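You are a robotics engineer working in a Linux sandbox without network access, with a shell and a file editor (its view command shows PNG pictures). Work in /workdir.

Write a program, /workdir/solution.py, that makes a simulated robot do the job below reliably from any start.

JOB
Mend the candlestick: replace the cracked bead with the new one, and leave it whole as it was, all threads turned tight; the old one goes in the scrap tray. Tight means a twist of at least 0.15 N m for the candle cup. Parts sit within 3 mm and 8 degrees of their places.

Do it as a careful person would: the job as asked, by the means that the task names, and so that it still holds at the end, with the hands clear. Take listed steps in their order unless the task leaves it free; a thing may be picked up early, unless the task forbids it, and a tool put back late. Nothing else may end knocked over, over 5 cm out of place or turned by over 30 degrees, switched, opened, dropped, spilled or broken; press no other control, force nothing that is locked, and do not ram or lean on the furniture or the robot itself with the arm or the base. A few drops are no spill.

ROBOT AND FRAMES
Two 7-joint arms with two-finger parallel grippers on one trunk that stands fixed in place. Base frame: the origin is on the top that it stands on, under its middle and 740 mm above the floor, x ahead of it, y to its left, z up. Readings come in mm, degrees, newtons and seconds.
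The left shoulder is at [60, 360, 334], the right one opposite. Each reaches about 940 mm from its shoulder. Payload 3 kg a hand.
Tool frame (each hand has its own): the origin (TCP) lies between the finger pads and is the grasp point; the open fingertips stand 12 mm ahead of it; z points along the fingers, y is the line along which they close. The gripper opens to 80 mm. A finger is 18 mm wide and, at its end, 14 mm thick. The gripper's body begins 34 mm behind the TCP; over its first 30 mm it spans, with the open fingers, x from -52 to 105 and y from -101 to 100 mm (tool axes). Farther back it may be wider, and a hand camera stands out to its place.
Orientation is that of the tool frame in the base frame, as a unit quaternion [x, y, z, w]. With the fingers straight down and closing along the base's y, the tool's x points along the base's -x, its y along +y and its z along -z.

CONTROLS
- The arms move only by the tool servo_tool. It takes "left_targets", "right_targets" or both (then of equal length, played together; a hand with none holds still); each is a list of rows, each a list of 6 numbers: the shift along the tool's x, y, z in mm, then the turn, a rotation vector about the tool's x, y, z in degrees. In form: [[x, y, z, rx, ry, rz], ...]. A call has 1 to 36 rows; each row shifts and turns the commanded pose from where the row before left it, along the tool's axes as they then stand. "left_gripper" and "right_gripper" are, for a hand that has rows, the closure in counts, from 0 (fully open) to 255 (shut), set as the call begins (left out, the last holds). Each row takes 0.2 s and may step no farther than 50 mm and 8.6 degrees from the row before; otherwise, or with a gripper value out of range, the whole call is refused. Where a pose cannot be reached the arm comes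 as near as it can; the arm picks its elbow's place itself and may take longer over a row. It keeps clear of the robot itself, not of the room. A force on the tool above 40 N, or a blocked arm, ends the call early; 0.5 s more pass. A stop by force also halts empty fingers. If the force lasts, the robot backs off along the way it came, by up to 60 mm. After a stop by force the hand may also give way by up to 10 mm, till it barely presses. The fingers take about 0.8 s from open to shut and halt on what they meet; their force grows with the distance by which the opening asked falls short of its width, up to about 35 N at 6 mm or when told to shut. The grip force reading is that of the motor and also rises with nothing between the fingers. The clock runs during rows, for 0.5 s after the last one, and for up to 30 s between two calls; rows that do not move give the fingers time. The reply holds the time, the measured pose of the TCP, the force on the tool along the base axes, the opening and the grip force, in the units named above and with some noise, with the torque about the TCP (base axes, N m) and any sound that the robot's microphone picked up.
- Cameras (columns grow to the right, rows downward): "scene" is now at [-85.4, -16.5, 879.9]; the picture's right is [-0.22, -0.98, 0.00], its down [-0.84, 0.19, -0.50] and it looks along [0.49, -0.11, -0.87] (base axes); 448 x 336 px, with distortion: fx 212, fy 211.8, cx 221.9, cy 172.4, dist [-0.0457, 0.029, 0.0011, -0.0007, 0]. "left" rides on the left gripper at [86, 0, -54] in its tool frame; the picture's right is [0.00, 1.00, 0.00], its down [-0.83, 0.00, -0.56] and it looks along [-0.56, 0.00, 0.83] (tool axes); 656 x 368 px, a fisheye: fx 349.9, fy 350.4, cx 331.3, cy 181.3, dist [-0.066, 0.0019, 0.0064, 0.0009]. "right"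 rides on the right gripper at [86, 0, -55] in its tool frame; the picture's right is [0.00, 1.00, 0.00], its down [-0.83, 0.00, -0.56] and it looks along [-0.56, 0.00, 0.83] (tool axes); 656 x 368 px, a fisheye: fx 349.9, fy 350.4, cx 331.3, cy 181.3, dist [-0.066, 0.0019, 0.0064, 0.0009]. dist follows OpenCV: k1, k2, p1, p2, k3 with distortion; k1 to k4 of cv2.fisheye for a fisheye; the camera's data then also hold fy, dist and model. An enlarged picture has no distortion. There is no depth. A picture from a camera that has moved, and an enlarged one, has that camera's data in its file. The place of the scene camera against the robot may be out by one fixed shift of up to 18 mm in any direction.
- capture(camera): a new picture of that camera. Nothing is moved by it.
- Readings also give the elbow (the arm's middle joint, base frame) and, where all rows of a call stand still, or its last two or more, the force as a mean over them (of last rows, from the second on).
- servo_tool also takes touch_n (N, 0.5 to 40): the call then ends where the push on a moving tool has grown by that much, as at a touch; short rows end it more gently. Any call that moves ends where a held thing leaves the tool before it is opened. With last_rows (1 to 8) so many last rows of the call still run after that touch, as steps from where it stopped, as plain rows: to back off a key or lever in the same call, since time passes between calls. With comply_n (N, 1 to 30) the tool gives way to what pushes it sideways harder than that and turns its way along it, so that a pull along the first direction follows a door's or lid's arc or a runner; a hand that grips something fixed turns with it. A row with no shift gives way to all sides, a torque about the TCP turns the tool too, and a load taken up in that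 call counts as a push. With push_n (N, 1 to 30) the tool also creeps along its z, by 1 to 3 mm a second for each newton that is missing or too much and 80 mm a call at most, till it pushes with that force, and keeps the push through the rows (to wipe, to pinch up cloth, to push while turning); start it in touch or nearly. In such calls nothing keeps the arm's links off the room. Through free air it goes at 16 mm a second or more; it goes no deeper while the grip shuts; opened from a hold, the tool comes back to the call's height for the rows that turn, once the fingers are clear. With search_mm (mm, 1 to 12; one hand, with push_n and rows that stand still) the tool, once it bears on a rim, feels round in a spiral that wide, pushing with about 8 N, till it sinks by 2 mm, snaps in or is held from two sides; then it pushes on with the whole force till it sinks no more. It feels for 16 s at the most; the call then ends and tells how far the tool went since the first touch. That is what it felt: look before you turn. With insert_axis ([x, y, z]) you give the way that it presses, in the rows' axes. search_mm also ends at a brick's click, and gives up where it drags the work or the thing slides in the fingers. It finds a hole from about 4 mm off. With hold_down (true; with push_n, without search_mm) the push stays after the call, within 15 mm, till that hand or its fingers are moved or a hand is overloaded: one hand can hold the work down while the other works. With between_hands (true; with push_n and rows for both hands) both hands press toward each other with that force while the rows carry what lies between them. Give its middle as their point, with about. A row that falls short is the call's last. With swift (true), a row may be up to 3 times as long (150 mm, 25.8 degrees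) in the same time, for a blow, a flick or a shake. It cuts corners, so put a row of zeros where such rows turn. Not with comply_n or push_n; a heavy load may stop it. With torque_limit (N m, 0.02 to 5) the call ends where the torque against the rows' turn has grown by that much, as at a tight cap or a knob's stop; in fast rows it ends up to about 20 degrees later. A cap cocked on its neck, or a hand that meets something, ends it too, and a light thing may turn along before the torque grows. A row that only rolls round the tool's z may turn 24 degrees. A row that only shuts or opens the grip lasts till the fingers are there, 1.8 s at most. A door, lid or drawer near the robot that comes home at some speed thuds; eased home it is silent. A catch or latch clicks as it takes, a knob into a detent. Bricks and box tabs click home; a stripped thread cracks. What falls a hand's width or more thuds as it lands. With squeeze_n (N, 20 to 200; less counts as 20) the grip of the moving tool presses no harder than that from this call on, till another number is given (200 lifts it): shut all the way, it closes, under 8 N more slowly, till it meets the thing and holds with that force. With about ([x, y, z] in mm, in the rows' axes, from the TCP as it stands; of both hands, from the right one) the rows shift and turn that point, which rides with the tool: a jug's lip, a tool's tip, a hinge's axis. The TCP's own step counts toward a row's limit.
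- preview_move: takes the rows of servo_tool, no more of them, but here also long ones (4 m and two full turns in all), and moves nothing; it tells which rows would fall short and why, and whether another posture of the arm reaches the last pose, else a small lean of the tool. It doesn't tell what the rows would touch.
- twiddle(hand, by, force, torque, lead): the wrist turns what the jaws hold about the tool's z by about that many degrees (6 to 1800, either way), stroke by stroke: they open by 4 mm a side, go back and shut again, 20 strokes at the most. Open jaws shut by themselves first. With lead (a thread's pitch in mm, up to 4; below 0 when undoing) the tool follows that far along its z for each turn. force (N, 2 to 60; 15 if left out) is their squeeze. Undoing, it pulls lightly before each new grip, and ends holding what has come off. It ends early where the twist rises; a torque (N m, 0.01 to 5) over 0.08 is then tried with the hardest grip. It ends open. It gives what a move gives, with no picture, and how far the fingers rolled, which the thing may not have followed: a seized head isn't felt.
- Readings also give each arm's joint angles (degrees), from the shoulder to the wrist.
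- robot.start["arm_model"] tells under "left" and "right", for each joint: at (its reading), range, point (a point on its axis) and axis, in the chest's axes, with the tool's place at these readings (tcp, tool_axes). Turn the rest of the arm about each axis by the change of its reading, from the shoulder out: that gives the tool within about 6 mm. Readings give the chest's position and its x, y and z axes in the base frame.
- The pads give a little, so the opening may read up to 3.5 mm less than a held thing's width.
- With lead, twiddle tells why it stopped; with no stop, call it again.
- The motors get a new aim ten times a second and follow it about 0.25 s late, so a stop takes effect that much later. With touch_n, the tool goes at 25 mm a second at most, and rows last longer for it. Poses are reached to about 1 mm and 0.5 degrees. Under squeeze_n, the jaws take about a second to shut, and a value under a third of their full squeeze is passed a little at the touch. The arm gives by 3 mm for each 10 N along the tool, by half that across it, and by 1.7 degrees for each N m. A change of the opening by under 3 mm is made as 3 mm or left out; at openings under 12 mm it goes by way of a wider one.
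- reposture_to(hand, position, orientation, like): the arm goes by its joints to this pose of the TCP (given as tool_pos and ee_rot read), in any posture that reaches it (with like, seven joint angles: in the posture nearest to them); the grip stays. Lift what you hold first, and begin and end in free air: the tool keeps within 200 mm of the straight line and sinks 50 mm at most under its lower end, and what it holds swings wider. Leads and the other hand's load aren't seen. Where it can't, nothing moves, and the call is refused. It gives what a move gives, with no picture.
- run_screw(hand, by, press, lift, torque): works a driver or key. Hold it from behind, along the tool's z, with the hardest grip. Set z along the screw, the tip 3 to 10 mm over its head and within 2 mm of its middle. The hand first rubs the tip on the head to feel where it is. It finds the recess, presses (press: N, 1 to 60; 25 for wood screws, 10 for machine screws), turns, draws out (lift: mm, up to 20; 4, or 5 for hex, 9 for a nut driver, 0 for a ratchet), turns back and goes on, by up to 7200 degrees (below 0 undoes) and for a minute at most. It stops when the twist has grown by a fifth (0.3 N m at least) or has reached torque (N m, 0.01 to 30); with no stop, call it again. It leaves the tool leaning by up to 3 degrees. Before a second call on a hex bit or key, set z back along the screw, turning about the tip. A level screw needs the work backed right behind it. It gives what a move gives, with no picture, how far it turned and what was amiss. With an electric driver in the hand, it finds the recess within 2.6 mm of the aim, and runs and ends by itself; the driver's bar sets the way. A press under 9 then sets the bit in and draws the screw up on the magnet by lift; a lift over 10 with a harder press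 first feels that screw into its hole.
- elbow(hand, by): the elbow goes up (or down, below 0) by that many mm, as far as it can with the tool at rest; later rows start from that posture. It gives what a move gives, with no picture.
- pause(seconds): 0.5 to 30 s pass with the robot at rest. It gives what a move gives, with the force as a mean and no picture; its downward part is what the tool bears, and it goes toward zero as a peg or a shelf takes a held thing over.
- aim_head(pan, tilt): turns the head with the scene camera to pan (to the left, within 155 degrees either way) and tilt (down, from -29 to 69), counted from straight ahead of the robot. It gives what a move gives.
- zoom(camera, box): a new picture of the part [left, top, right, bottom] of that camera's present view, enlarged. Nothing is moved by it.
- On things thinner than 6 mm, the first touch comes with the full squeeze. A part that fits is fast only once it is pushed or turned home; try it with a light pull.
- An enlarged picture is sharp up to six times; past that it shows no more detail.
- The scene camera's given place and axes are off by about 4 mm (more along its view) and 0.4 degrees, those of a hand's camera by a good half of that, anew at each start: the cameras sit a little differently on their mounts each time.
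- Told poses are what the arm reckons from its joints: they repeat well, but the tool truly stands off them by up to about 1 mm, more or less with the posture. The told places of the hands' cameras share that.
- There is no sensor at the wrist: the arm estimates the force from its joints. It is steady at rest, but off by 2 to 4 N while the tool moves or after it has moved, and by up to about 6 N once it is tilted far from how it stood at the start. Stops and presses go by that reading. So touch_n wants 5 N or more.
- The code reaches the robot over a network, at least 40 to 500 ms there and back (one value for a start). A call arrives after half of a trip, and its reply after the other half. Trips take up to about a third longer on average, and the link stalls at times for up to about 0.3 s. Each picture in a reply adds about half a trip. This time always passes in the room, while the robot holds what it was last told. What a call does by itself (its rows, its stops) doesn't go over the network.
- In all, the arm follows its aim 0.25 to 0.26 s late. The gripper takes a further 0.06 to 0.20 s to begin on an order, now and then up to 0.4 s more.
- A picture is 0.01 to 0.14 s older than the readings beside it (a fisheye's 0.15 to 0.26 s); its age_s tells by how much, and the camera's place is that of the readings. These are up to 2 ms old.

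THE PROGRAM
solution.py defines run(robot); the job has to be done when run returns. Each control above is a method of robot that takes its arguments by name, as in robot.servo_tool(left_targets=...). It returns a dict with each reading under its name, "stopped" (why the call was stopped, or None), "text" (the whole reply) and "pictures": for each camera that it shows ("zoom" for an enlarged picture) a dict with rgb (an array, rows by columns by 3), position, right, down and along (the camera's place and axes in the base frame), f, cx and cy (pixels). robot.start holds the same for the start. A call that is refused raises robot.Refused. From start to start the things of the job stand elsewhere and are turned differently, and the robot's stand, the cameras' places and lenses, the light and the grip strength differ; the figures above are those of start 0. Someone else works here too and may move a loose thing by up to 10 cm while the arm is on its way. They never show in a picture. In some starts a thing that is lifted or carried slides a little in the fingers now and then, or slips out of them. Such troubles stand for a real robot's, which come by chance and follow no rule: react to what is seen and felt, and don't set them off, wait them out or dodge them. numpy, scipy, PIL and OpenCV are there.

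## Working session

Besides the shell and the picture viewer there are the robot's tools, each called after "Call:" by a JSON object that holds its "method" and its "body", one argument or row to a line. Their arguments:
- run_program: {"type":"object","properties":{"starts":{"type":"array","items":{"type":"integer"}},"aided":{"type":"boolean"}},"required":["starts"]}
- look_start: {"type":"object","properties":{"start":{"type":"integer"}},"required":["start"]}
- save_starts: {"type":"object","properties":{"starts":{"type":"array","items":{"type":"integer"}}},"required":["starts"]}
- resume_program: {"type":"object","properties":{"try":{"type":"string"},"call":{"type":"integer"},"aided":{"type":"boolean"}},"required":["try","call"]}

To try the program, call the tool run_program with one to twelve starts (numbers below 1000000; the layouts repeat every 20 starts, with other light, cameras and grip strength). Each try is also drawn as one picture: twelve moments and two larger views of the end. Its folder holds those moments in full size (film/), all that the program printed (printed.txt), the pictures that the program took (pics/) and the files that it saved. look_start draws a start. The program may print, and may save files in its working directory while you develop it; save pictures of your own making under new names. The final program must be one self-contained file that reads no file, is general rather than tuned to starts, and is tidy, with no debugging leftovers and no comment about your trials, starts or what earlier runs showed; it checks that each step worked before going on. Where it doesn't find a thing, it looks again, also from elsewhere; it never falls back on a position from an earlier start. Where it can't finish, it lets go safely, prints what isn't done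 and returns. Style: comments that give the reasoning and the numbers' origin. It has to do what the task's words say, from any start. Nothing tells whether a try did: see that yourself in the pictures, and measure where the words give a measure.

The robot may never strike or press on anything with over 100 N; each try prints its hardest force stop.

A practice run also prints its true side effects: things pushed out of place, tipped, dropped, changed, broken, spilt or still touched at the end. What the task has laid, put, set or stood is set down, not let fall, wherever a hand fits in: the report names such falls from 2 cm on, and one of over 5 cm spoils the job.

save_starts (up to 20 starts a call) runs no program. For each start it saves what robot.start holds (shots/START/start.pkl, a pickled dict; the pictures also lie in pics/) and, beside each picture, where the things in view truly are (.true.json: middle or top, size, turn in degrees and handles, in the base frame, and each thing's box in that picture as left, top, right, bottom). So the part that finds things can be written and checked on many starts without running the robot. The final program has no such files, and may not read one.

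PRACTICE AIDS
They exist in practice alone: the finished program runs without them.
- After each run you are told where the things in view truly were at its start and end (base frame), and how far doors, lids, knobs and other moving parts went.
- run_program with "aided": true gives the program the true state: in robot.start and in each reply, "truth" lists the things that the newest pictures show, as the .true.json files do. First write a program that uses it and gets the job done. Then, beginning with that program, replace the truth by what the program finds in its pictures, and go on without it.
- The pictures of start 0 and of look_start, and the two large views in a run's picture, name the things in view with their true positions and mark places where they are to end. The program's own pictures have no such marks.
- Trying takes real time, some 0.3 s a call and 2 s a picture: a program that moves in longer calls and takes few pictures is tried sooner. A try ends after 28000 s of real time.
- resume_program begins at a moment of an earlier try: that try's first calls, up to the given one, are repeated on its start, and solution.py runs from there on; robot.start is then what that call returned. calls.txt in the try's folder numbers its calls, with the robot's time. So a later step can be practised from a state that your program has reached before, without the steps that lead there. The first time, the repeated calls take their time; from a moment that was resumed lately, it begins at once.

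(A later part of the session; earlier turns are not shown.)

```bash
cd /workdir && cat dev/p3_arm.py dev/p4_job.py
```

```text
STILL = [0.0] * 6
PALM = 34.0  # the gripper's body begins this far behind the TCP
GIVE = 0.3  # the arm gives by this many mm for each newton along the tool


class Setback(Exception):
    """A step went wrong, but may be tried again."""


class Unfinished(Exception):
    """The job cannot be finished."""


def facing(yaw, tilt=0.0):
    """Fingers down and closing level; a tilt below nought lifts the camera's side."""
    return turn(yaw * UP) @ turn([0, -tilt, 0]) @ np.diag([-1.0, 1.0, -1.0])


def yaw_of(rotation):
    return np.degrees(np.arctan2(-rotation[0, 1], rotation[1, 1]))


def rotvec(rotation):
    return Rotation.from_matrix(rotation).as_rotvec(degrees=True)


def at_height(point, z):
    return np.append(point[:2], z)


def hand_points(opening):
    """Points on the fingers, body, camera and wrist in the tool frame, for clearance checks."""
    def box(xs, ys, zs):
        return np.array([[x, y, z] for x in xs for y in ys for z in zs], float)

    tips, roots = opening / 2 + np.array([0, 7, 14]), opening / 2 + np.array([14, 28])
    return np.vstack([box((-9, 0, 9), [*tips, *-tips], (12, -8)), box((-10, 10), [*roots, *-roots], (-22,)),
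                      box((-32, 0, 32), np.linspace(-101, 101, 13), (-PALM, -65, -100)),
                      box((-52,), (-22, 0, 22), (-54, -95)), box((60, 85, 105), (-16, 16), (-38, -70)),
                      box((-50, 0, 50), (-50, 0, 50), (-110, -160))])


def roll_rows(degrees, pace=23.5):
    """Rows about the tool's own axis; above nought is clockwise from above."""
    count = int(abs(degrees) / pace) + 1
    return [[0, 0, 0, 0, 0, degrees / count]] * count


def press_row(newtons):
    """A row that leans on what the tool touches, through the arm's give."""
    return [0, 0, GIVE * newtons, 0, 0, 0]


class Arm:
    """One arm: its readings and its moves."""

    def __init__(self, robot, side):
        self.robot, self.side = robot, side
        self.reading = dict(robot.start, stopped=None)
        self.shoulder = np.add(robot.start["chest position"], robot.start["arm_model"][side]["point"][0])

    def call(self, name, **given):
        reply = getattr(self.robot, name)(**given)
        self.reading.update(reply)
        return reply

    def read(self, name):
        return np.array(self.reading[f"{self.side}_{name}"], float)

    @property
    def position(self):
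        return self.read("tool_pos")

    @property
    def rotation(self):
        return Rotation.from_quat(self.read("ee_rot")).as_matrix()

    @property
    def width(self):
        return float(self.read("gripper_width"))

    def bearing(self, point):
        return np.degrees(np.arctan2(point[1] - self.shoulder[1], point[0] - self.shoulder[0]))

    def heading(self, point=None, rotation=None):
        """The tool's yaw against the line from the shoulder, now or at a pose. It is about the
        last joint's angle, so it is wrapped opposite the middle of that joint's range."""
        if point is None:
            point, rotation = self.position, self.rotation
        return (yaw_of(rotation) - self.bearing(point) + 225) % 360 - 225

    def play(self, rows, opening=None, **options):
        """Runs rows, 36 to a call. Returns why they were cut short, or None."""
        if opening is not None:
            options[f"{self.side}_gripper"] = int(np.clip(round(255 * (1 - opening / 80)), 0, 255))
        rows = np.asarray(rows, float).tolist()
        for first in range(0, len(rows), 36):
            reply = self.call("servo_tool", **{f"{self.side}_targets": rows[first:first + 36]}, **options)
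            if reply["stopped"]:
                return reply["stopped"]
        return None

    def rows_through(self, stops, pace, swing=8):
        """Rows along straight lines. Yaw and lean change apart, so that what is held stays
        upright and the last joint never has to pass its stop."""
        point, rotation, rows = self.position, self.rotation, []
        for goal, aim in stops:
            yaws = [self.bearing(p) + self.heading(p, r) for p, r in ((point, rotation), (goal, aim))]
            lean = turn(-yaws[0] * UP) @ rotation
            change = rotvec(lean.T @ turn(-yaws[1] * UP) @ aim)
            degrees = np.hypot(yaws[1] - yaws[0], np.linalg.norm(change))
            count = int(max(np.linalg.norm(goal - point) / pace, degrees / swing)) + 1
            step = (goal - point) / count
            for share in np.arange(1, count + 1) / count:
                then = turn((yaws[0] + share * (yaws[1] - yaws[0])) * UP) @ lean @ turn(share * change)
                rows.append([*(step @ rotation), *rotvec(rotation.T @ then)])
                rotation = then
            point = goal
        return rows

    def can_reach(self, stops):
        rows = np.array(self.rows_through(stops, 90, 24)).tolist()
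        return "fall short" not in self.robot.preview_move(**{f"{self.side}_targets": rows})["text"]

    def move(self, *stops, pace=40, **options):
        """Moves through (point, rotation) stops at pace mm a row. The still row at the end
        lets the arm, which follows 0.25 s late, come to rest before it is read."""
        return self.play(self.rows_through(stops, pace) + [STILL], **options)

    def settle(self, point, rotation):
        """Takes out the millimetre or so by which a move misses."""
        for _ in range(3):
            if np.linalg.norm(point - self.position) < 0.45 and np.linalg.norm(rotvec(self.rotation.T @ rotation)) < 0.3:
                break
            self.move((point, rotation), pace=10)

    def roll_to(self, heading, **options):
        return self.play(roll_rows(self.heading() - heading) + [STILL], **options)

    def grip(self, opening):
        return self.play([STILL], opening=opening)


TRAVEL = 195.0  # TCP height at which the fingers pass over the cup, and a held cup over the rod
LOOKOUT = (260.0, -34.0)  # TCP height and tilt at which the hand camera sees 350 by 850 mm straight below it
TILTS = (-45.0, 15.0)  # between these, neither the gripper's body nor its camera meets the table
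HEADINGS = range(-180, 91, 15)  # they keep the last joint 29 degrees inside its stops
OPEN = 56.0  # 7 mm a side clear of the cup's flange, and the fingers still fit into a tray

Held = namedtuple("Held", "part middle axis")  # middle and axis in the tool frame


class OutOfReach(Setback):
    """No way to hold the hand gets it to a place."""


def plumb_tilt(axis):
    """The tilt of the hand that stands an axis of the tool frame most nearly upright."""
    return -np.degrees(np.arctan2(axis[0], -axis[2]))


class Bench:
    """What is known of the table, with the ways to look at it and to move over it."""

    def __init__(self, robot):
        self.robot, self.arm = robot, Arm(robot, "left")
        self.edge = self.stick = self.scrap = self.spares = None
        self.stack = [CRACKED, YELLOW, CUP]  # the parts on the rod that have to do with the job
        self.loose = {}  # where each part that lies about was last seen
        self.held = None
        self.wood = None
        self.mount = np.zeros(6)  # how the hand camera is off its told pose
        self.off_centre = 0.0  # where along the tool's y the pads meet
        self.shunned = []  # headings with which the present step has failed
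        picture = robot.start["pictures"]["left"]
        axes = camera_axes(picture)
        self.tool_in_camera = ((self.arm.position - picture["position"]) @ axes, axes.T @ self.arm.rotation)

    # Moving

    def checked(self, stopped):
        """After a move: is the part still in the fingers, and did the hand run free?"""
        if self.held and not self.gripping():
            raise Setback(f"the {self.held.part.name} slipped from the fingers")
        if stopped:
            raise Setback(stopped)

    def gripping(self):
        """The parts are 23 to 42 mm across wherever they are gripped, the rod is 6."""
        return 15 < self.arm.width < 46 and "left the tool" not in (self.arm.reading["stopped"] or "")

    def route(self, point, rotation):
        """The stops on the way to a pose: up, over everything and down, unless it is next door."""
        here, now = self.arm.position, self.arm.rotation
        stops = [(point, rotation)]
        if flat(point - here) > 12 or np.linalg.norm(rotvec(now.T @ rotation)) > 10:
            if point[2] < TRAVEL - 3:
                stops.insert(0, (at_height(point, TRAVEL), rotation))
            if here[2] < TRAVEL - 3:
                stops.insert(0, (at_height(here, TRAVEL), now))
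        return stops

    def travel(self, point, rotation, **options):
        self.checked(self.arm.move(*self.route(point, rotation), pace=28 if self.held else 40, **options))
        if np.linalg.norm(point - self.arm.position) > 6:
            raise Setback("the arm fell short")

    def reach(self, point, rotation):
        """The last of the way down round a part: slowly, and no further if a finger lands on something."""
        self.checked(self.arm.move((point, rotation), pace=5, touch_n=10))

    def rise(self, height=TRAVEL, pace=30):
        if self.arm.position[2] < height - 3:
            self.checked(self.arm.move((at_height(self.arm.position, height), self.arm.rotation), pace=pace))

    def clearance(self, point, rotation, but):
        """The least gap between the open hand and what stands on the table."""
        points = point + hand_points(OPEN) @ rotation.T
        posts = [(place, 22, 42) for part, place in self.loose.items() if part is not but]  # place, radius, top
        if but is not FOOT and self.stick is not None:
            posts += [(self.stick, 22, 175), (self.stick, 42, 12)]
        gaps = [np.maximum(flat(points - place) - radius, points[:, 2] - top) for place, radius, top in posts]
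        gaps += [np.maximum(np.abs(tray_gap(tray, points) + 2) - 3, points[:, 2] - TRAY[2])
                 for tray in (self.scrap, self.spares) if tray]
        return np.min(gaps, initial=np.inf)

    def plan(self, middle, ahead=0.0, tilts=(0,), but=None, cost=lambda rotation: 0):
        """The tool's rotation for having middle ahead of the TCP. Up to 12 mm of room for the hand
        count most, then the caller's cost and the order of the tilts, then a short way for the wrist."""
        options = []
        for rank, tilt in enumerate(tilts):
            for heading in HEADINGS:
                rotation = facing(self.arm.bearing(middle) + heading, tilt)
                point = middle - ahead * rotation[:, 2]
                score = 4 * min(self.clearance(point, rotation, but), 12) - cost(rotation) - 5 * rank
                score -= 0.04 * abs(heading - self.arm.heading()) + sum(8 * (abs(heading - h) < 40) for h in self.shunned)
                options.append((score, point, rotation))
        for score, point, rotation in sorted(options, key=lambda option: -option[0]):
            # A closer look will still shift the place, so the arm must reach a little round it too.
            around = [(point + [x, y, 0], rotation) for x, y in ((10, 10), (10, -10), (-10, -10), (-10, 10))]
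            if self.arm.can_reach(self.route(point, rotation) + around):
                log("plan", middle, score, self.arm.heading(middle, rotation), plumb_tilt(UP @ rotation))
                return rotation
        raise OutOfReach("a place is out of the arm's reach")

    def tcp_for(self, middle, rotation, ahead):
        return middle - rotation @ [0, self.off_centre, ahead]

    def free_spot(self):
        """A place on the table to set a part down, with room for the hand and in easy reach."""
        x, y = np.meshgrid(np.arange(150, self.edge - 60, 10), np.arange(-300, 280, 10))
        spots = np.stack([x, y, 0 * x], -1).reshape(-1, 3).astype(float)
        reach = flat(spots - self.arm.shoulder)
        # The hand is 100 mm wide to either side; the mast and the other shoulder are 60 and 150 in radius.
        room = [flat(spots - self.stick) - 135, reach - 350, 680 - reach, flat(spots) - 200,
                flat(spots - self.arm.shoulder * [1, -1, 1]) - 280, self.edge - 110 - spots[:, 0]]
        room += [tray_gap(tray, spots) - 55 for tray in (self.scrap, self.spares) if tray]
        room += [flat(spots - place) - 95 for place in self.loose.values()]
        score = np.minimum(room, 0).sum(0) - 0.03 * flat(spots - self.stick) + 0.04 * np.minimum(self.edge - spots[:, 0], 200)
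        return spots[score.argmax()]

    # Looking

    def look(self):
        view = View(self.arm.call("capture", camera="left")["pictures"]["left"], self.wood, self.mount)
        self.wood = view.wood
        return view

    def survey(self):
        """A first, rough plan of the table from the head; what it misses the hand looks for later."""
        whole = View(self.arm.call("capture", camera="scene")["pictures"]["scene"])
        self.edge = table_edge(whole)
        uv = whole.project([[x, y, 0] for x in (60, 560) for y in (-520, 400)])
        box = np.clip([*uv.min(0), *uv.max(0)], 0, np.tile(whole.size[::-1], 2))
        # Enlarged, since a bead is only eight pixels wide in the plain picture.
        view = View(self.arm.call("zoom", camera="scene", box=box.round().tolist())["pictures"]["zoom"], whole.wood)
        self.scrap, self.spares = find_tray(view, True), find_tray(view, False)
        for place, _ in blobs(view, view.masks["teal"], TEAL_HEIGHT, 6, 25)[:1]:
            self.stick = at_height(place, 0)
            for bead, _ in blobs(view, view.masks["red"], 20, 12, 26):
                if flat(bead - self.stick) > 60:
                    self.loose.setdefault(NEW, bead)
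        log("survey", self.edge, self.stick, self.scrap, self.spares, self.loose.get(NEW))

    def search(self, what, near, detect, yaw=None):
        """Looks till detect(view) finds something: over the place where it was last seen, then from
        higher up, then all over the table, each time both ways round. Returns the view and the find."""
        places = [np.array(place) for place in ((200, -60), (400, -200), (400, 150))]
        posts = [(place, *LOOKOUT, way) for way in (0, 90) for place in places]
        if near is not None:
            posts = [(near, TRAVEL, 0, yaw), (near, *LOOKOUT, yaw), (near, *LOOKOUT, self.arm.bearing(near))] + posts
        for place, height, tilt, way in posts:
            def askew(rotation):
                return 0 if way is None else 30 * abs(np.sin(np.radians(yaw_of(rotation) - way)))

            point = at_height(place, height)
            try:
                rotation = self.plan(point, tilts=(tilt,), cost=askew)
            except OutOfReach:
                continue
            self.travel(point, rotation)
            view = self.look()
            found = detect(view)
            if found:
                return view, found
            log("not seen", what, point)
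        raise Unfinished(f"the {what} was not found")

    def see_stick(self, view):
        """Measures where the foot stands; returns whether it was seen."""
        guesses = [] if self.stick is None else [(self.stick, (4, 2, 1))]
        guesses += [(at_height(place, 0), (20, 10, 4, 2, 1))
                    for place, _ in blobs(view, view.masks["teal"], TEAL_HEIGHT, 6, 28)]
        for guess, reaches in guesses:
            if view.shows(view.project(guess), 25):
                place, _, share = measure([view], FOOT, guess, UP, np.diag([30, 30, 0]), reaches=reaches)
                if share > 0.4:
                    self.stick = place
                    return True
        return False

    def watch_stick(self):
        """A view that bears out that the candlestick stands about where it stood."""
        view, before = self.look(), self.stick
        if not self.see_stick(view) or flat(self.stick - before) > 12:
            raise Setback("the candlestick is not where it stood")
        return view

    def hover(self):
        """Brings the hand over the candlestick, wherever that now stands. Returns the view from there."""
        for _ in range(4):
            view, _ = self.search("candlestick", self.stick, self.see_stick)
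            if np.linalg.norm(at_height(self.stick, TRAVEL) - self.arm.position) < 10:
                return view
        raise Setback("the hand does not get over the candlestick")

    def on_rod(self, view, part, height):
        """The height of a part's middle on the rod, or None if it isn't within 5 mm of the given one."""
        play = 0.15 if part is CUP else 0.6  # a bead's bore is 2 mm wider than the rod
        middle, _, share = measure([view], part, at_height(self.stick, height), UP, np.diag([play, play, 3]), reaches=(5, 2, 1))
        log("on_rod", part.name, middle - self.stick, share)
        return middle[2] if share > 0.35 else None

    def see_held(self, view):
        """Measures anew how the held part sits in the fingers."""
        part, middle, axis = self.held
        axes = camera_axes(view.picture)
        point, rotation = view.picture["position"] + axes @ self.tool_in_camera[0], axes @ self.tool_in_camera[1]
        guess = ([view], part, point + rotation @ middle, rotation @ axis)
        # From one view, the distance shows only in the size, and shade makes that seem smaller. So
        # the part is taken to sit as it was gripped, unless another pose fits clearly better.
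        firm = measure(*guess, rotation @ np.diag([0.05, 1, 2]), reaches=(1.5, 1))
        slid = measure(*guess, rotation @ np.diag([6, 1, 6]), 0.15 if part.colour == "gold" else 0.0)
        middle, axis, share = slid if slid[2] > firm[2] + 0.1 else firm
        log("held", part.name, *[[(m - point) @ rotation, np.degrees((a @ rotation)[:2]), s] for m, a, s in (firm, slid)])
        if share < 0.3:
            raise Setback(f"the {part.name} is not to be seen in the fingers")
        self.held = Held(part, (middle - point) @ rotation, axis @ rotation)

    def floor(self, place):
        return TRAY_FLOOR * any(tray and tray_gap(tray, place) < 0 for tray in (self.scrap, self.spares))

    def sight(self, view, part):
        """A loose part's patch in a view and its pose from that alone, or None."""
        self.see_stick(view)
        hidden = np.any([view.silhouette(piece, at_height(self.stick, piece.seat)) for piece in (FOOT, *self.stack)], axis=0)
        found = [(place, patch) for seen, place, patch in loose_parts(view, cv2.dilate(np.uint8(hidden), np.ones((7, 7))) > 0)
                 if seen is part and place[0] < self.edge]
        for place, patch in sorted(found, key=lambda find: flat(find[0] - self.arm.position)):
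            # A tray that the part is in or beside may have been moved as well.
            if self.scrap and tray_gap(self.scrap, place) < 70:
                self.scrap = find_tray(view, True, self.scrap[0]) or self.scrap
            if self.spares and tray_gap(self.spares, place) < 70:
                self.spares = find_tray(view, False, self.spares[0]) or self.spares
            middle, axis, share = rest_pose(part, [(view, patch)], self.floor(place))
            log("sight", part.name, middle, axis, share)
            if share > 0.45:
                return patch, (middle, axis, share)
        return None

    def locate(self, part):
        """Finds a loose part. Returns its middle, its axis and the last view of it."""
        def find(yaw=None):
            view, (patch, pose) = self.search(part.name, self.loose.get(part), lambda view: self.sight(view, part), yaw)
            self.loose[part] = pose[0]
            return (view, patch), pose

        sight, pose = find()
        if pose[1][2] < 0.99 or flat(pose[0] - self.arm.position) > 100:
            # One view leaves open whether a part leans toward the camera or away: look from the side too.
            first, (sight, pose) = sight, find(yaw_of(self.arm.rotation) + 90)
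            both = rest_pose(part, [first, sight], self.floor(pose[0]))
            log("both", both)
            if both[2] > pose[2] - 0.1:  # else it has moved in between
                pose = both
        return pose[0], pose[1], sight[0]
```

```bash
cd /workdir && cat dev/p5_steps.py dev/debug.py
```

```text
WHOLE = (NEW, YELLOW, CUP)
PITCH = 1.0  # of the cup's thread
LEAD_IN = 155.3  # the cup's height when it rests on the start of its thread; on the rod's tip it is 158
PUSH = 22.0  # the loose foot slips at 0.15 N m by its own weight, at over 0.35 N m under this push
TIGHT = 0.25  # the 0.15 N m that are asked for, and twice the noise of a torque reading


class Job(Bench):
    """The steps of the job. Each one either does its part or raises a Setback."""

    def __init__(self, robot):
        super().__init__(robot)
        self.calibrated = self.scrapped = self.tight = self.done = False
        self.regrip = False  # the held part has to be set down and taken anew

    # The hand

    def clasp(self):
        self.arm.grip(0)
        log("clasp", self.arm.width)
        if not self.gripping():
            raise Setback("the fingers shut on nothing")

    def hold(self, part, middle, axis=UP):
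        """Notes that the part that was seen at this pose is now in the fingers, which centre it."""
        middle = (middle - self.arm.position) @ self.arm.rotation
        self.held = Held(part, np.array([middle[0], self.off_centre, middle[2]]), axis @ self.arm.rotation)
        self.regrip = False
        self.loose.pop(part, None)
        if part in self.stack:
            self.stack.remove(part)

    def release(self):
        self.held = None
        self.arm.grip(OPEN)

    def sits_well(self, part, middle, axis):
        """Whether a part so held can go on the rod. The cup turns about the tool's axis, so it must
        not lean; for a bead the hand can."""
        return np.linalg.norm(middle - [0, 0, part.ahead]) < 7 and angle(axis, -UP) < (4 if part is CUP else 20)

    def held_middle(self):
        return self.arm.position + self.arm.rotation @ self.held.middle

    def calibrate(self):
        """Finds how the hand camera really sits from views of the foot and cup all round. The
        told pose is off by up to 4 mm, and the beads pass over the rod with only 1 mm to spare."""
        self.hover()
        low, high = self.wrist_range()
        views = []
        for heading in np.linspace(high - (high - low) / 9, low, 3):
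            self.checked(self.arm.roll_to(heading, opening=OPEN))
            views.append(self.watch_stick())
        self.reach(at_height(self.stick, CUP.seat + CUP.ahead), facing(yaw_of(self.arm.rotation)))
        views.append(self.look())

        def scene(x):
            for view in views:
                view.remount(x[:6])
            return [(view, part, self.stick + [*x[6:], part.seat], UP) for view in views for part in (FOOT, CUP)]

        x, shares = fit_outlines(scene, np.array([3, 3, 4, 0.3, 0.3, 0.3, 10, 10]))
        log("mount", x, shares)
        if min(shares) < 0.35:
            raise Setback("the views of the candlestick do not agree")
        self.mount, self.stick = x[:6], self.stick + [*x[6:], 0]
        # The pads centre the cup, which shows where they meet.
        self.arm.settle(at_height(self.stick, CUP.seat + CUP.ahead), self.arm.rotation)
        self.clasp()
        middle, _, share = measure([self.look()], CUP, at_height(self.stick, CUP.seat), UP, np.diag([2, 2, 0.2]), reaches=(2, 1))
        self.off_centre = ((middle - self.arm.position) @ self.arm.rotation)[1]
        log("off_centre", self.off_centre, share)
        self.release()
        self.calibrated = True

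    # Parts on the table

    def pick(self, part):
        middle, axis, view = self.locate(part)

        def cost(rotation):
            """A part that lies is gripped so that tilting the hand can stand it up."""
            own = axis @ rotation
            left = angle(facing(0, np.clip(plumb_tilt(own), *TILTS)) @ own, UP)
            return left + 10 * (not self.sits_well(part, part.ahead * UP, own))

        rotation = self.plan(middle, part.ahead, (0, TILTS[1], -25, TILTS[0]), part, cost)
        # Aslant, 6 mm keep the fingertips' corners off the table and the cup's flange between the pads.
        ahead = part.ahead if angle(axis @ rotation, -UP) < 1 else 6.0
        lean = 0.1 if part.colour == "gold" and axis[2] < 0.99 else 0.0
        views = [view]
        for above in (70, 0):
            point = self.tcp_for(middle, rotation, ahead) + above * UP
            if above:
                self.travel(point, rotation, opening=OPEN)
            else:
                self.reach(point, rotation)
            # Views from several heights give the place by parallax, to about 0.3 mm.
            views.append(self.look())
            middle, axis, share = measure(views, part, middle, axis, np.diag([5, 5, 2]), lean, (5, 2, 1))
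            log("pick", part.name, middle, axis, share)
            if share < 0.35:
                raise Setback(f"the {part.name} is not where it lay")
        self.arm.settle(self.tcp_for(middle, rotation, ahead), rotation)
        self.clasp()
        self.hold(part, middle, axis)

    def set_down(self, place):
        """Sets the held part down, as nearly upright as the hand can tilt, and sees where it stays."""
        part = self.held.part
        tilt = np.clip(plumb_tilt(self.held.axis), *TILTS)
        # The lesser tilt is for a tray, whose rim the gripper's body has to clear.
        rotation = self.plan(at_height(place, self.floor(place) + part.half), self.held.middle[2], (tilt, max(tilt, -35)))

        def resting():
            middle = at_height(place, self.floor(place) + part.lift(rotation @ self.held.axis))
            return middle - rotation @ self.held.middle

        self.travel(resting() + 45 * UP, rotation)  # over anything that may have come to lie there
        self.see_held(self.look())
        for _ in range(2):  # the force reading may feign a touch, but hardly twice
            self.arm.move((resting() - 6 * UP, rotation), pace=4, touch_n=6)
            self.checked(None)
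            log("lowered", self.arm.position - resting())
            if self.arm.position[2] < resting()[2] + 5:
                break
        else:
            raise Setback(f"something is under the {part.name}")
        self.loose[part] = self.held_middle()
        self.release()
        self.rise()
        self.locate(part)

    def discard(self):
        self.rise()
        near = self.scrap[0] if self.scrap else None
        _, self.scrap = self.search("scrap tray", near, lambda view: find_tray(view, True))
        if flat(self.scrap[0] - self.arm.position) < 25:  # else it may be partly out of view: the next step looks again
            self.set_down(self.scrap[0])
            self.scrapped = tray_gap(self.scrap, self.loose[CRACKED]) < -10

    # Parts on the rod

    def take_off(self, part):
        self.hover()
        # From above, the rod's tip would meet the palm before the pads got round the cracked bead.
        tilt, ahead = (-50, 4.0) if part is CRACKED else (0, part.ahead)
        rotation = self.plan(at_height(self.stick, part.seat), ahead, (tilt,), FOOT)
        self.travel(self.tcp_for(at_height(self.stick, part.seat + 55), rotation, ahead), rotation, opening=OPEN)
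        self.watch_stick()
        middle = at_height(self.stick, part.seat)
        self.reach(self.tcp_for(middle, rotation, ahead), rotation)
        self.arm.settle(self.tcp_for(middle, rotation, ahead), rotation)
        self.clasp()
        self.hold(part, middle)
        self.rise(ROD_TOP + part.half + 25, pace=10)
        self.see_held(self.look())

    def upright(self, rotation):
        """The rotation, leaned so that the held part's axis is plumb."""
        axis = rotation @ self.held.axis
        return turn(unit(np.cross(axis, UP) + 1e-12) * angle(axis, UP)) @ rotation

    def thread(self, rotation):
        """Lowers the held part over the rod's tip, as far as it goes. Returns whether it went on."""
        part = self.held.part

        def pose(height):
            aim = self.upright(rotation)
            return at_height(self.stick, height) - aim @ self.held.middle, aim

        self.travel(*pose(ROD_TOP + part.half + 7))
        self.see_held(self.watch_stick())
        self.arm.settle(*pose(ROD_TOP + part.half + 4))
        # A bead goes to its seat, or till the rod's tip is 2.5 mm from the palm; it slides the rest.
        by_palm = ROD_TOP - (PALM - 2.5 + self.held.middle[2]) / abs(self.held.axis[2])
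        home, slack = (LEAD_IN, 1.2) if part is CUP else (max(part.seat, by_palm), 3.0)
        # 12 N push a part that is up to 2 mm off down the tip's chamfer; else the hand feels round.
        stopped = self.arm.move(pose(max(by_palm, home - 8)), pace=3, touch_n=12)
        self.checked(None)
        log("thread", self.held_middle() - self.stick, home, stopped and stopped[:70])
        if self.held_middle()[2] > home + slack:
            self.arm.play([STILL] * 2, push_n=12, search_mm=4, insert_axis=(-UP @ self.arm.rotation).tolist())
            self.checked(None)
            self.arm.play([press_row(-12)])
            log("felt", self.held_middle() - self.stick)
        self.watch_stick()
        return self.held_middle()[2] < home + slack and flat(self.held_middle() - self.stick) < 5

    def put_on(self):
        part = self.held.part
        self.see_held(self.hover())
        if not self.sits_well(*self.held):
            return
        if part is CUP:
            low, high = self.wrist_range()
            rotation = facing(self.arm.bearing(self.stick) + high)
        else:
            rotation = self.plan(at_height(self.stick, part.seat + 10), part.ahead, (plumb_tilt(self.held.axis),), FOOT)
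        if not (self.thread(rotation) or self.thread(rotation)):
            raise Setback(f"the {part.name} does not go on the rod")
        self.held = None
        self.stack.append(part)
        if part is CUP:
            # Only its thread holds the cup, so it gets its first stroke before the fingers open.
            self.stroke(high - low, 0)
            if self.comes_off():
                raise Setback("the cup's thread did not take")
        self.release()
        if part is not CUP and self.on_rod(self.hover(), part, part.seat) is None:
            raise Setback(f"the {part.name} is not on its seat")

    # The cup's thread

    def wrist_range(self):
        """The headings between which the hand, now over the candlestick, can roll clear of the robot."""
        def free(heading):
            rotation = facing(self.arm.bearing(self.stick) + heading)
            return self.arm.can_reach([(at_height(self.stick, z), rotation) for z in (TRAVEL, CUP.seat + CUP.ahead)])

        low, high = (next(filter(free, order), 0) for order in (HEADINGS, reversed(HEADINGS)))
        if high - low < 75:
            raise OutOfReach("the hand has no room to turn the cup")
        return low, high

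    def come_to_cup(self):
        """Brings the open fingers round the cup. Returns its height and the wrist's range."""
        height = self.on_rod(self.hover(), CUP, (CUP.seat + LEAD_IN) / 2)
        if height is None:
            raise Setback("the cup is not on the rod")
        low, high = self.wrist_range()
        rotation = facing(yaw_of(self.arm.rotation))
        self.reach(self.tcp_for(at_height(self.stick, height), rotation, CUP.ahead), rotation)
        return height, low, high

    def take_cup(self, heading, height):
        """Winds the open hand back to a heading and grips the cup, wherever the last stroke has
        left the foot. Returns the cup's height."""
        self.checked(self.arm.roll_to(heading, opening=OPEN))
        height = self.on_rod(self.watch_stick(), CUP, height)
        if height is None:
            raise Setback("the cup is not on the rod")
        rotation = facing(self.arm.bearing(self.stick) + heading)
        self.arm.settle(self.tcp_for(at_height(self.stick, height), rotation, CUP.ahead), rotation)
        self.clasp()
        return height

    def roll_cup(self, rows, **options):
        return self.arm.play(rows, about=[0, self.off_centre, 0], **options)

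    def stroke(self, degrees, firm):
        """Turns the cup, clockwise above nought, leaning on it lightly so that the foot stays put;
        the first degrees of them, given as firm, slowly and under the whole push."""
        rows = [press_row(PUSH), *roll_rows(firm, 8), press_row(6 - PUSH)] if firm else [press_row(6)]
        rows += roll_rows(degrees - firm) + [[0, 0, PITCH * degrees / 360 - GIVE * 6, 0, 0, 0]]
        self.checked(self.roll_cup(rows))

    def comes_off(self):
        """Tries the cup with a pull of 3 mm. If it is free it follows all the way, and is then held;
        on its thread it follows by a millimetre at most, as the arm gives instead."""
        before = self.arm.position[2]
        self.checked(self.arm.play([[0, 0, -1, 0, 0, 0]] * 3 + [STILL] * 3))
        free = self.arm.position[2] - before > 2.0
        log("pull", self.arm.position[2] - before)
        if free:
            self.hold(CUP, self.arm.position + self.arm.rotation @ [0, 0, CUP.ahead])
        else:
            self.checked(self.arm.play([[0, 0, 3, 0, 0, 0]]))
        return free

    def unscrew(self):
        height, low, high = self.come_to_cup()
        for _ in range(12 * 360 // (high - low)):  # twice the turns that the thread has
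            height = self.take_cup(low, height)
            self.stroke(low - high, -40 if height < CUP.seat + 0.45 else 0)
            height += PITCH * (high - low) / 360
            if height > LEAD_IN - 1 and self.comes_off():
                self.rise(pace=8)
                self.see_held(self.watch_stick())
                return
            self.release()
        raise Setback("the cup does not come off")

    def twist(self):
        return self.arm.read("torque")[2]

    def tighten(self, span):
        """Turns the gripped cup under the whole push till it resists, and lets go. Returns the twist it bore."""
        self.roll_cup([STILL] * 4, push_n=PUSH)
        slack, twists = self.twist(), []
        stopped = self.roll_cup(roll_rows(span - 25, 7.5), push_n=PUSH, torque_limit=TIGHT)
        log("turned", self.arm.heading(), slack, self.twist(), self.arm.read("wrist_force"), stopped and stopped[:80])
        if stopped:
            # A stop lets the twist go. Small steps build it up again, by about 0.04 N m each, to be read at rest.
            self.roll_cup([STILL] * 4, push_n=PUSH)
            while len(twists) < 6 and sum(twists[-2:]) / 2 - slack < 0.4:
                self.roll_cup([[0, 0, 0, 0, 0, 4], STILL], push_n=PUSH)
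                twists.append(self.twist())
                log("step", self.arm.heading(), twists[-1], self.arm.read("wrist_force"), self.arm.reading["stopped"])
        self.arm.play([press_row(-PUSH)])
        self.release()
        # The reading has an offset of up to 0.1 N m, which the empty hand shows.
        offset = np.mean([self.arm.call("pause", seconds=0.5)["left_torque"][2] for _ in range(4)])
        log("offset", offset)
        return np.mean(twists[-3:]) - offset if twists else 0.0

    def screw_down(self):
        height, low, high = self.come_to_cup()
        tries = 0
        for _ in range(12 * 360 // (high - low)):
            expected, height = height, self.take_cup(high, height)
            # The height is seen to about 0.3 mm, which is 110 degrees: so much is left for the slow turn.
            free = min(high - low, 360 * (height - CUP.seat) / PITCH - 130)
            if free > 90 and height < expected + 0.6:
                self.stroke(free, 0)
                height -= PITCH * free / 360
                self.release()
                continue
            twist = self.tighten(high - low)
            height = self.on_rod(self.watch_stick(), CUP, height) or height
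            log("twist", twist, height)
            if twist > TIGHT and height < CUP.seat + 0.8:
                self.tight = True
                return
            if twist > TIGHT:  # fast, but not down: it is cocked, and has to be started anew
                self.unscrew()
                return
            tries += twist > 0.1
            if tries == 3:
                raise Unfinished("the foot slips before the cup is tight")
        raise Setback("the cup does not go down")

    # The whole job

    def inspect(self):
        """A last look at the scrap tray and at the candlestick."""
        place, _, _ = self.locate(CRACKED)
        self.scrapped = tray_gap(self.scrap, place) < -10
        height = self.on_rod(self.hover(), CUP, CUP.seat)
        self.tight = height is not None and height < CUP.seat + 0.8
        self.done = self.scrapped and self.tight

    def step(self):
        """Does what comes next, going by where the parts are."""
        missing = [part for part in WHOLE if part not in self.stack]
        if not self.calibrated:
            self.calibrate()
        elif self.held and self.held.part is CRACKED:
            self.discard()
        elif self.held and self.held.part is missing[0] and not self.regrip and self.sits_well(*self.held):
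            self.put_on()
        elif self.held:
            self.set_down(self.free_spot())
        elif CRACKED in self.stack and CUP in self.stack:
            self.unscrew()
        elif CRACKED in self.stack:
            self.take_off(self.stack[-1])
        elif not self.scrapped:
            self.pick(CRACKED)
        elif missing:
            self.pick(missing[0])
        elif not self.tight:
            self.screw_down()
        else:
            self.inspect()

    def take_stock(self):
        """After a setback: frees the hand, and sees where the candlestick and the part in question are."""
        self.shunned.append(self.arm.heading())
        if self.held and self.gripping():
            self.regrip = True
            self.rise(pace=10)
            self.hover()
            return
        lost = self.held and self.held.part
        if lost:
            self.loose[lost] = self.held_middle()
            if all(part.seat < lost.seat for part in self.stack) and flat(self.loose[lost] - self.stick) < 30:
                self.stack.append(lost)  # it may well have fallen onto the rod
        self.release()
        self.arm.call("pause", seconds=2)  # for what has fallen to come to rest
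        self.rise()
        view = self.hover()
        if self.calibrated and self.stack:
            top = self.stack[-1]
            if self.on_rod(view, top, (top.seat + LEAD_IN) / 2 if top is CUP else top.seat) is None:
                lost = self.stack.pop()
                self.loose[lost] = self.stick
            else:
                self.loose.pop(top, None)
        if lost in self.loose:
            self.locate(lost)

    def mend(self):
        self.survey()
        # The right arm has no part in this: it makes room, high over the side of the table.
        right = Arm(self.robot, "right")
        right.play(right.rows_through([(at_height(right.shoulder + [240, -380, 0], 430), facing(-60))], 48))
        setbacks, shaken = 0, False
        for _ in range(90):  # 14 steps do it when nothing goes wrong
            try:
                if shaken:
                    self.take_stock()
                else:
                    self.step()
                    if not self.held:
                        self.shunned = []
                shaken = False
            except (Setback, self.robot.Refused) as why:
                print(f"Setback: {why}")
                log("SETBACK", why)
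                setbacks, shaken = setbacks + 1, True
            if self.done or setbacks > 20:
                break
        if not self.done:
            raise Unfinished("too much has gone wrong")

    def withdraw(self):
        """Sets down what is still in the hand, and takes the hand clear."""
        with suppress(Setback, Unfinished, self.robot.Refused):
            if self.held and self.gripping():
                self.set_down(self.free_spot())
        with suppress(Setback, self.robot.Refused):
            if self.held and self.gripping():
                self.arm.move((at_height(self.arm.position, 12), self.arm.rotation), pace=5, touch_n=6)
            self.release()
            self.rise(TRAVEL + 100)

    def undone(self):
        left = [f"the {part.name} is not on the rod" for part in WHOLE if part not in self.stack]
        left += ["the cracked bead is not in the scrap tray"] * (not self.scrapped)
        return "; ".join(left + ["the cup is not tight"] * (not self.tight)) or "the last check"


def run(robot):
    job = Job(robot)
    try:
        job.mend()
        print("The candlestick is mended.")
    except Unfinished as why:
        print(f"Stopped, since {why}. Not done: {job.undone()}.")
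    finally:
        job.withdraw()


# ---- debug harness (not part of the final program) ----
import time as _time
_LAST = {}
def _fmt(v):
    if isinstance(v, (np.ndarray, list, tuple)):
        return "[" + " ".join(_fmt(x) for x in v) + "]"
    if isinstance(v, (float, np.floating)):
        return f"{v:.2f}"
    return str(v)
def log(*a):
    t = ""
    if "truth" in _LAST:
        T = {x["name"]: x for x in _LAST["truth"] if "centre" in x}
        t = " ||" + "".join(f" {k}{[int(v) for v in T[n]['centre']]}y{T[n]['yaw']:.0f}" + (f"t{T[n]['tilt']}" if T[n]["tilt"] else "")
                            for k, n in (("F", "candlestick foot"), ("C", "candle cup"), ("Y", "large yellow bead"), ("K", "cracked bead"), ("N", "new bead")) if n in T).replace(" ", " ").replace(", ", ",")
    with open("log.txt", "a") as f:
        f.write(f"{_LAST.get('n', 0)} {_LAST.get('time_s', 0)} " + " ".join(_fmt(x) for x in a) + t + "\n")
class _Spy:
    def __init__(self, robot):
        self._r, self.start, self.Refused = robot, robot.start, robot.Refused
    def __getattr__(self, name):
        def call(**given):
            reply = getattr(self._r, name)(**given)
            _LAST["n"] = _LAST.get("n", 0) + 1
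            if name == "preview_move":
                if "fall short" in reply["text"]: log("veto", reply["text"][26:130])
                return reply
            _LAST.update(reply)
            if "search_mm" in given: log("search:", reply["text"].split("time_s")[0][:400].replace("\n", " "))
            odd = [l[:160] for l in reply["text"].split("\n") if any(w in l for w in ("heard", "out of reach", "short by", "left the tool", "passed its limit", "blocked"))]
            if odd: log("!!", name, odd, reply.get("left_joint angles"))
            return reply
        return call
_run = run
def run(robot):
    _run(_Spy(robot))
    print("cpu", round(_time.process_time(), 1))
```

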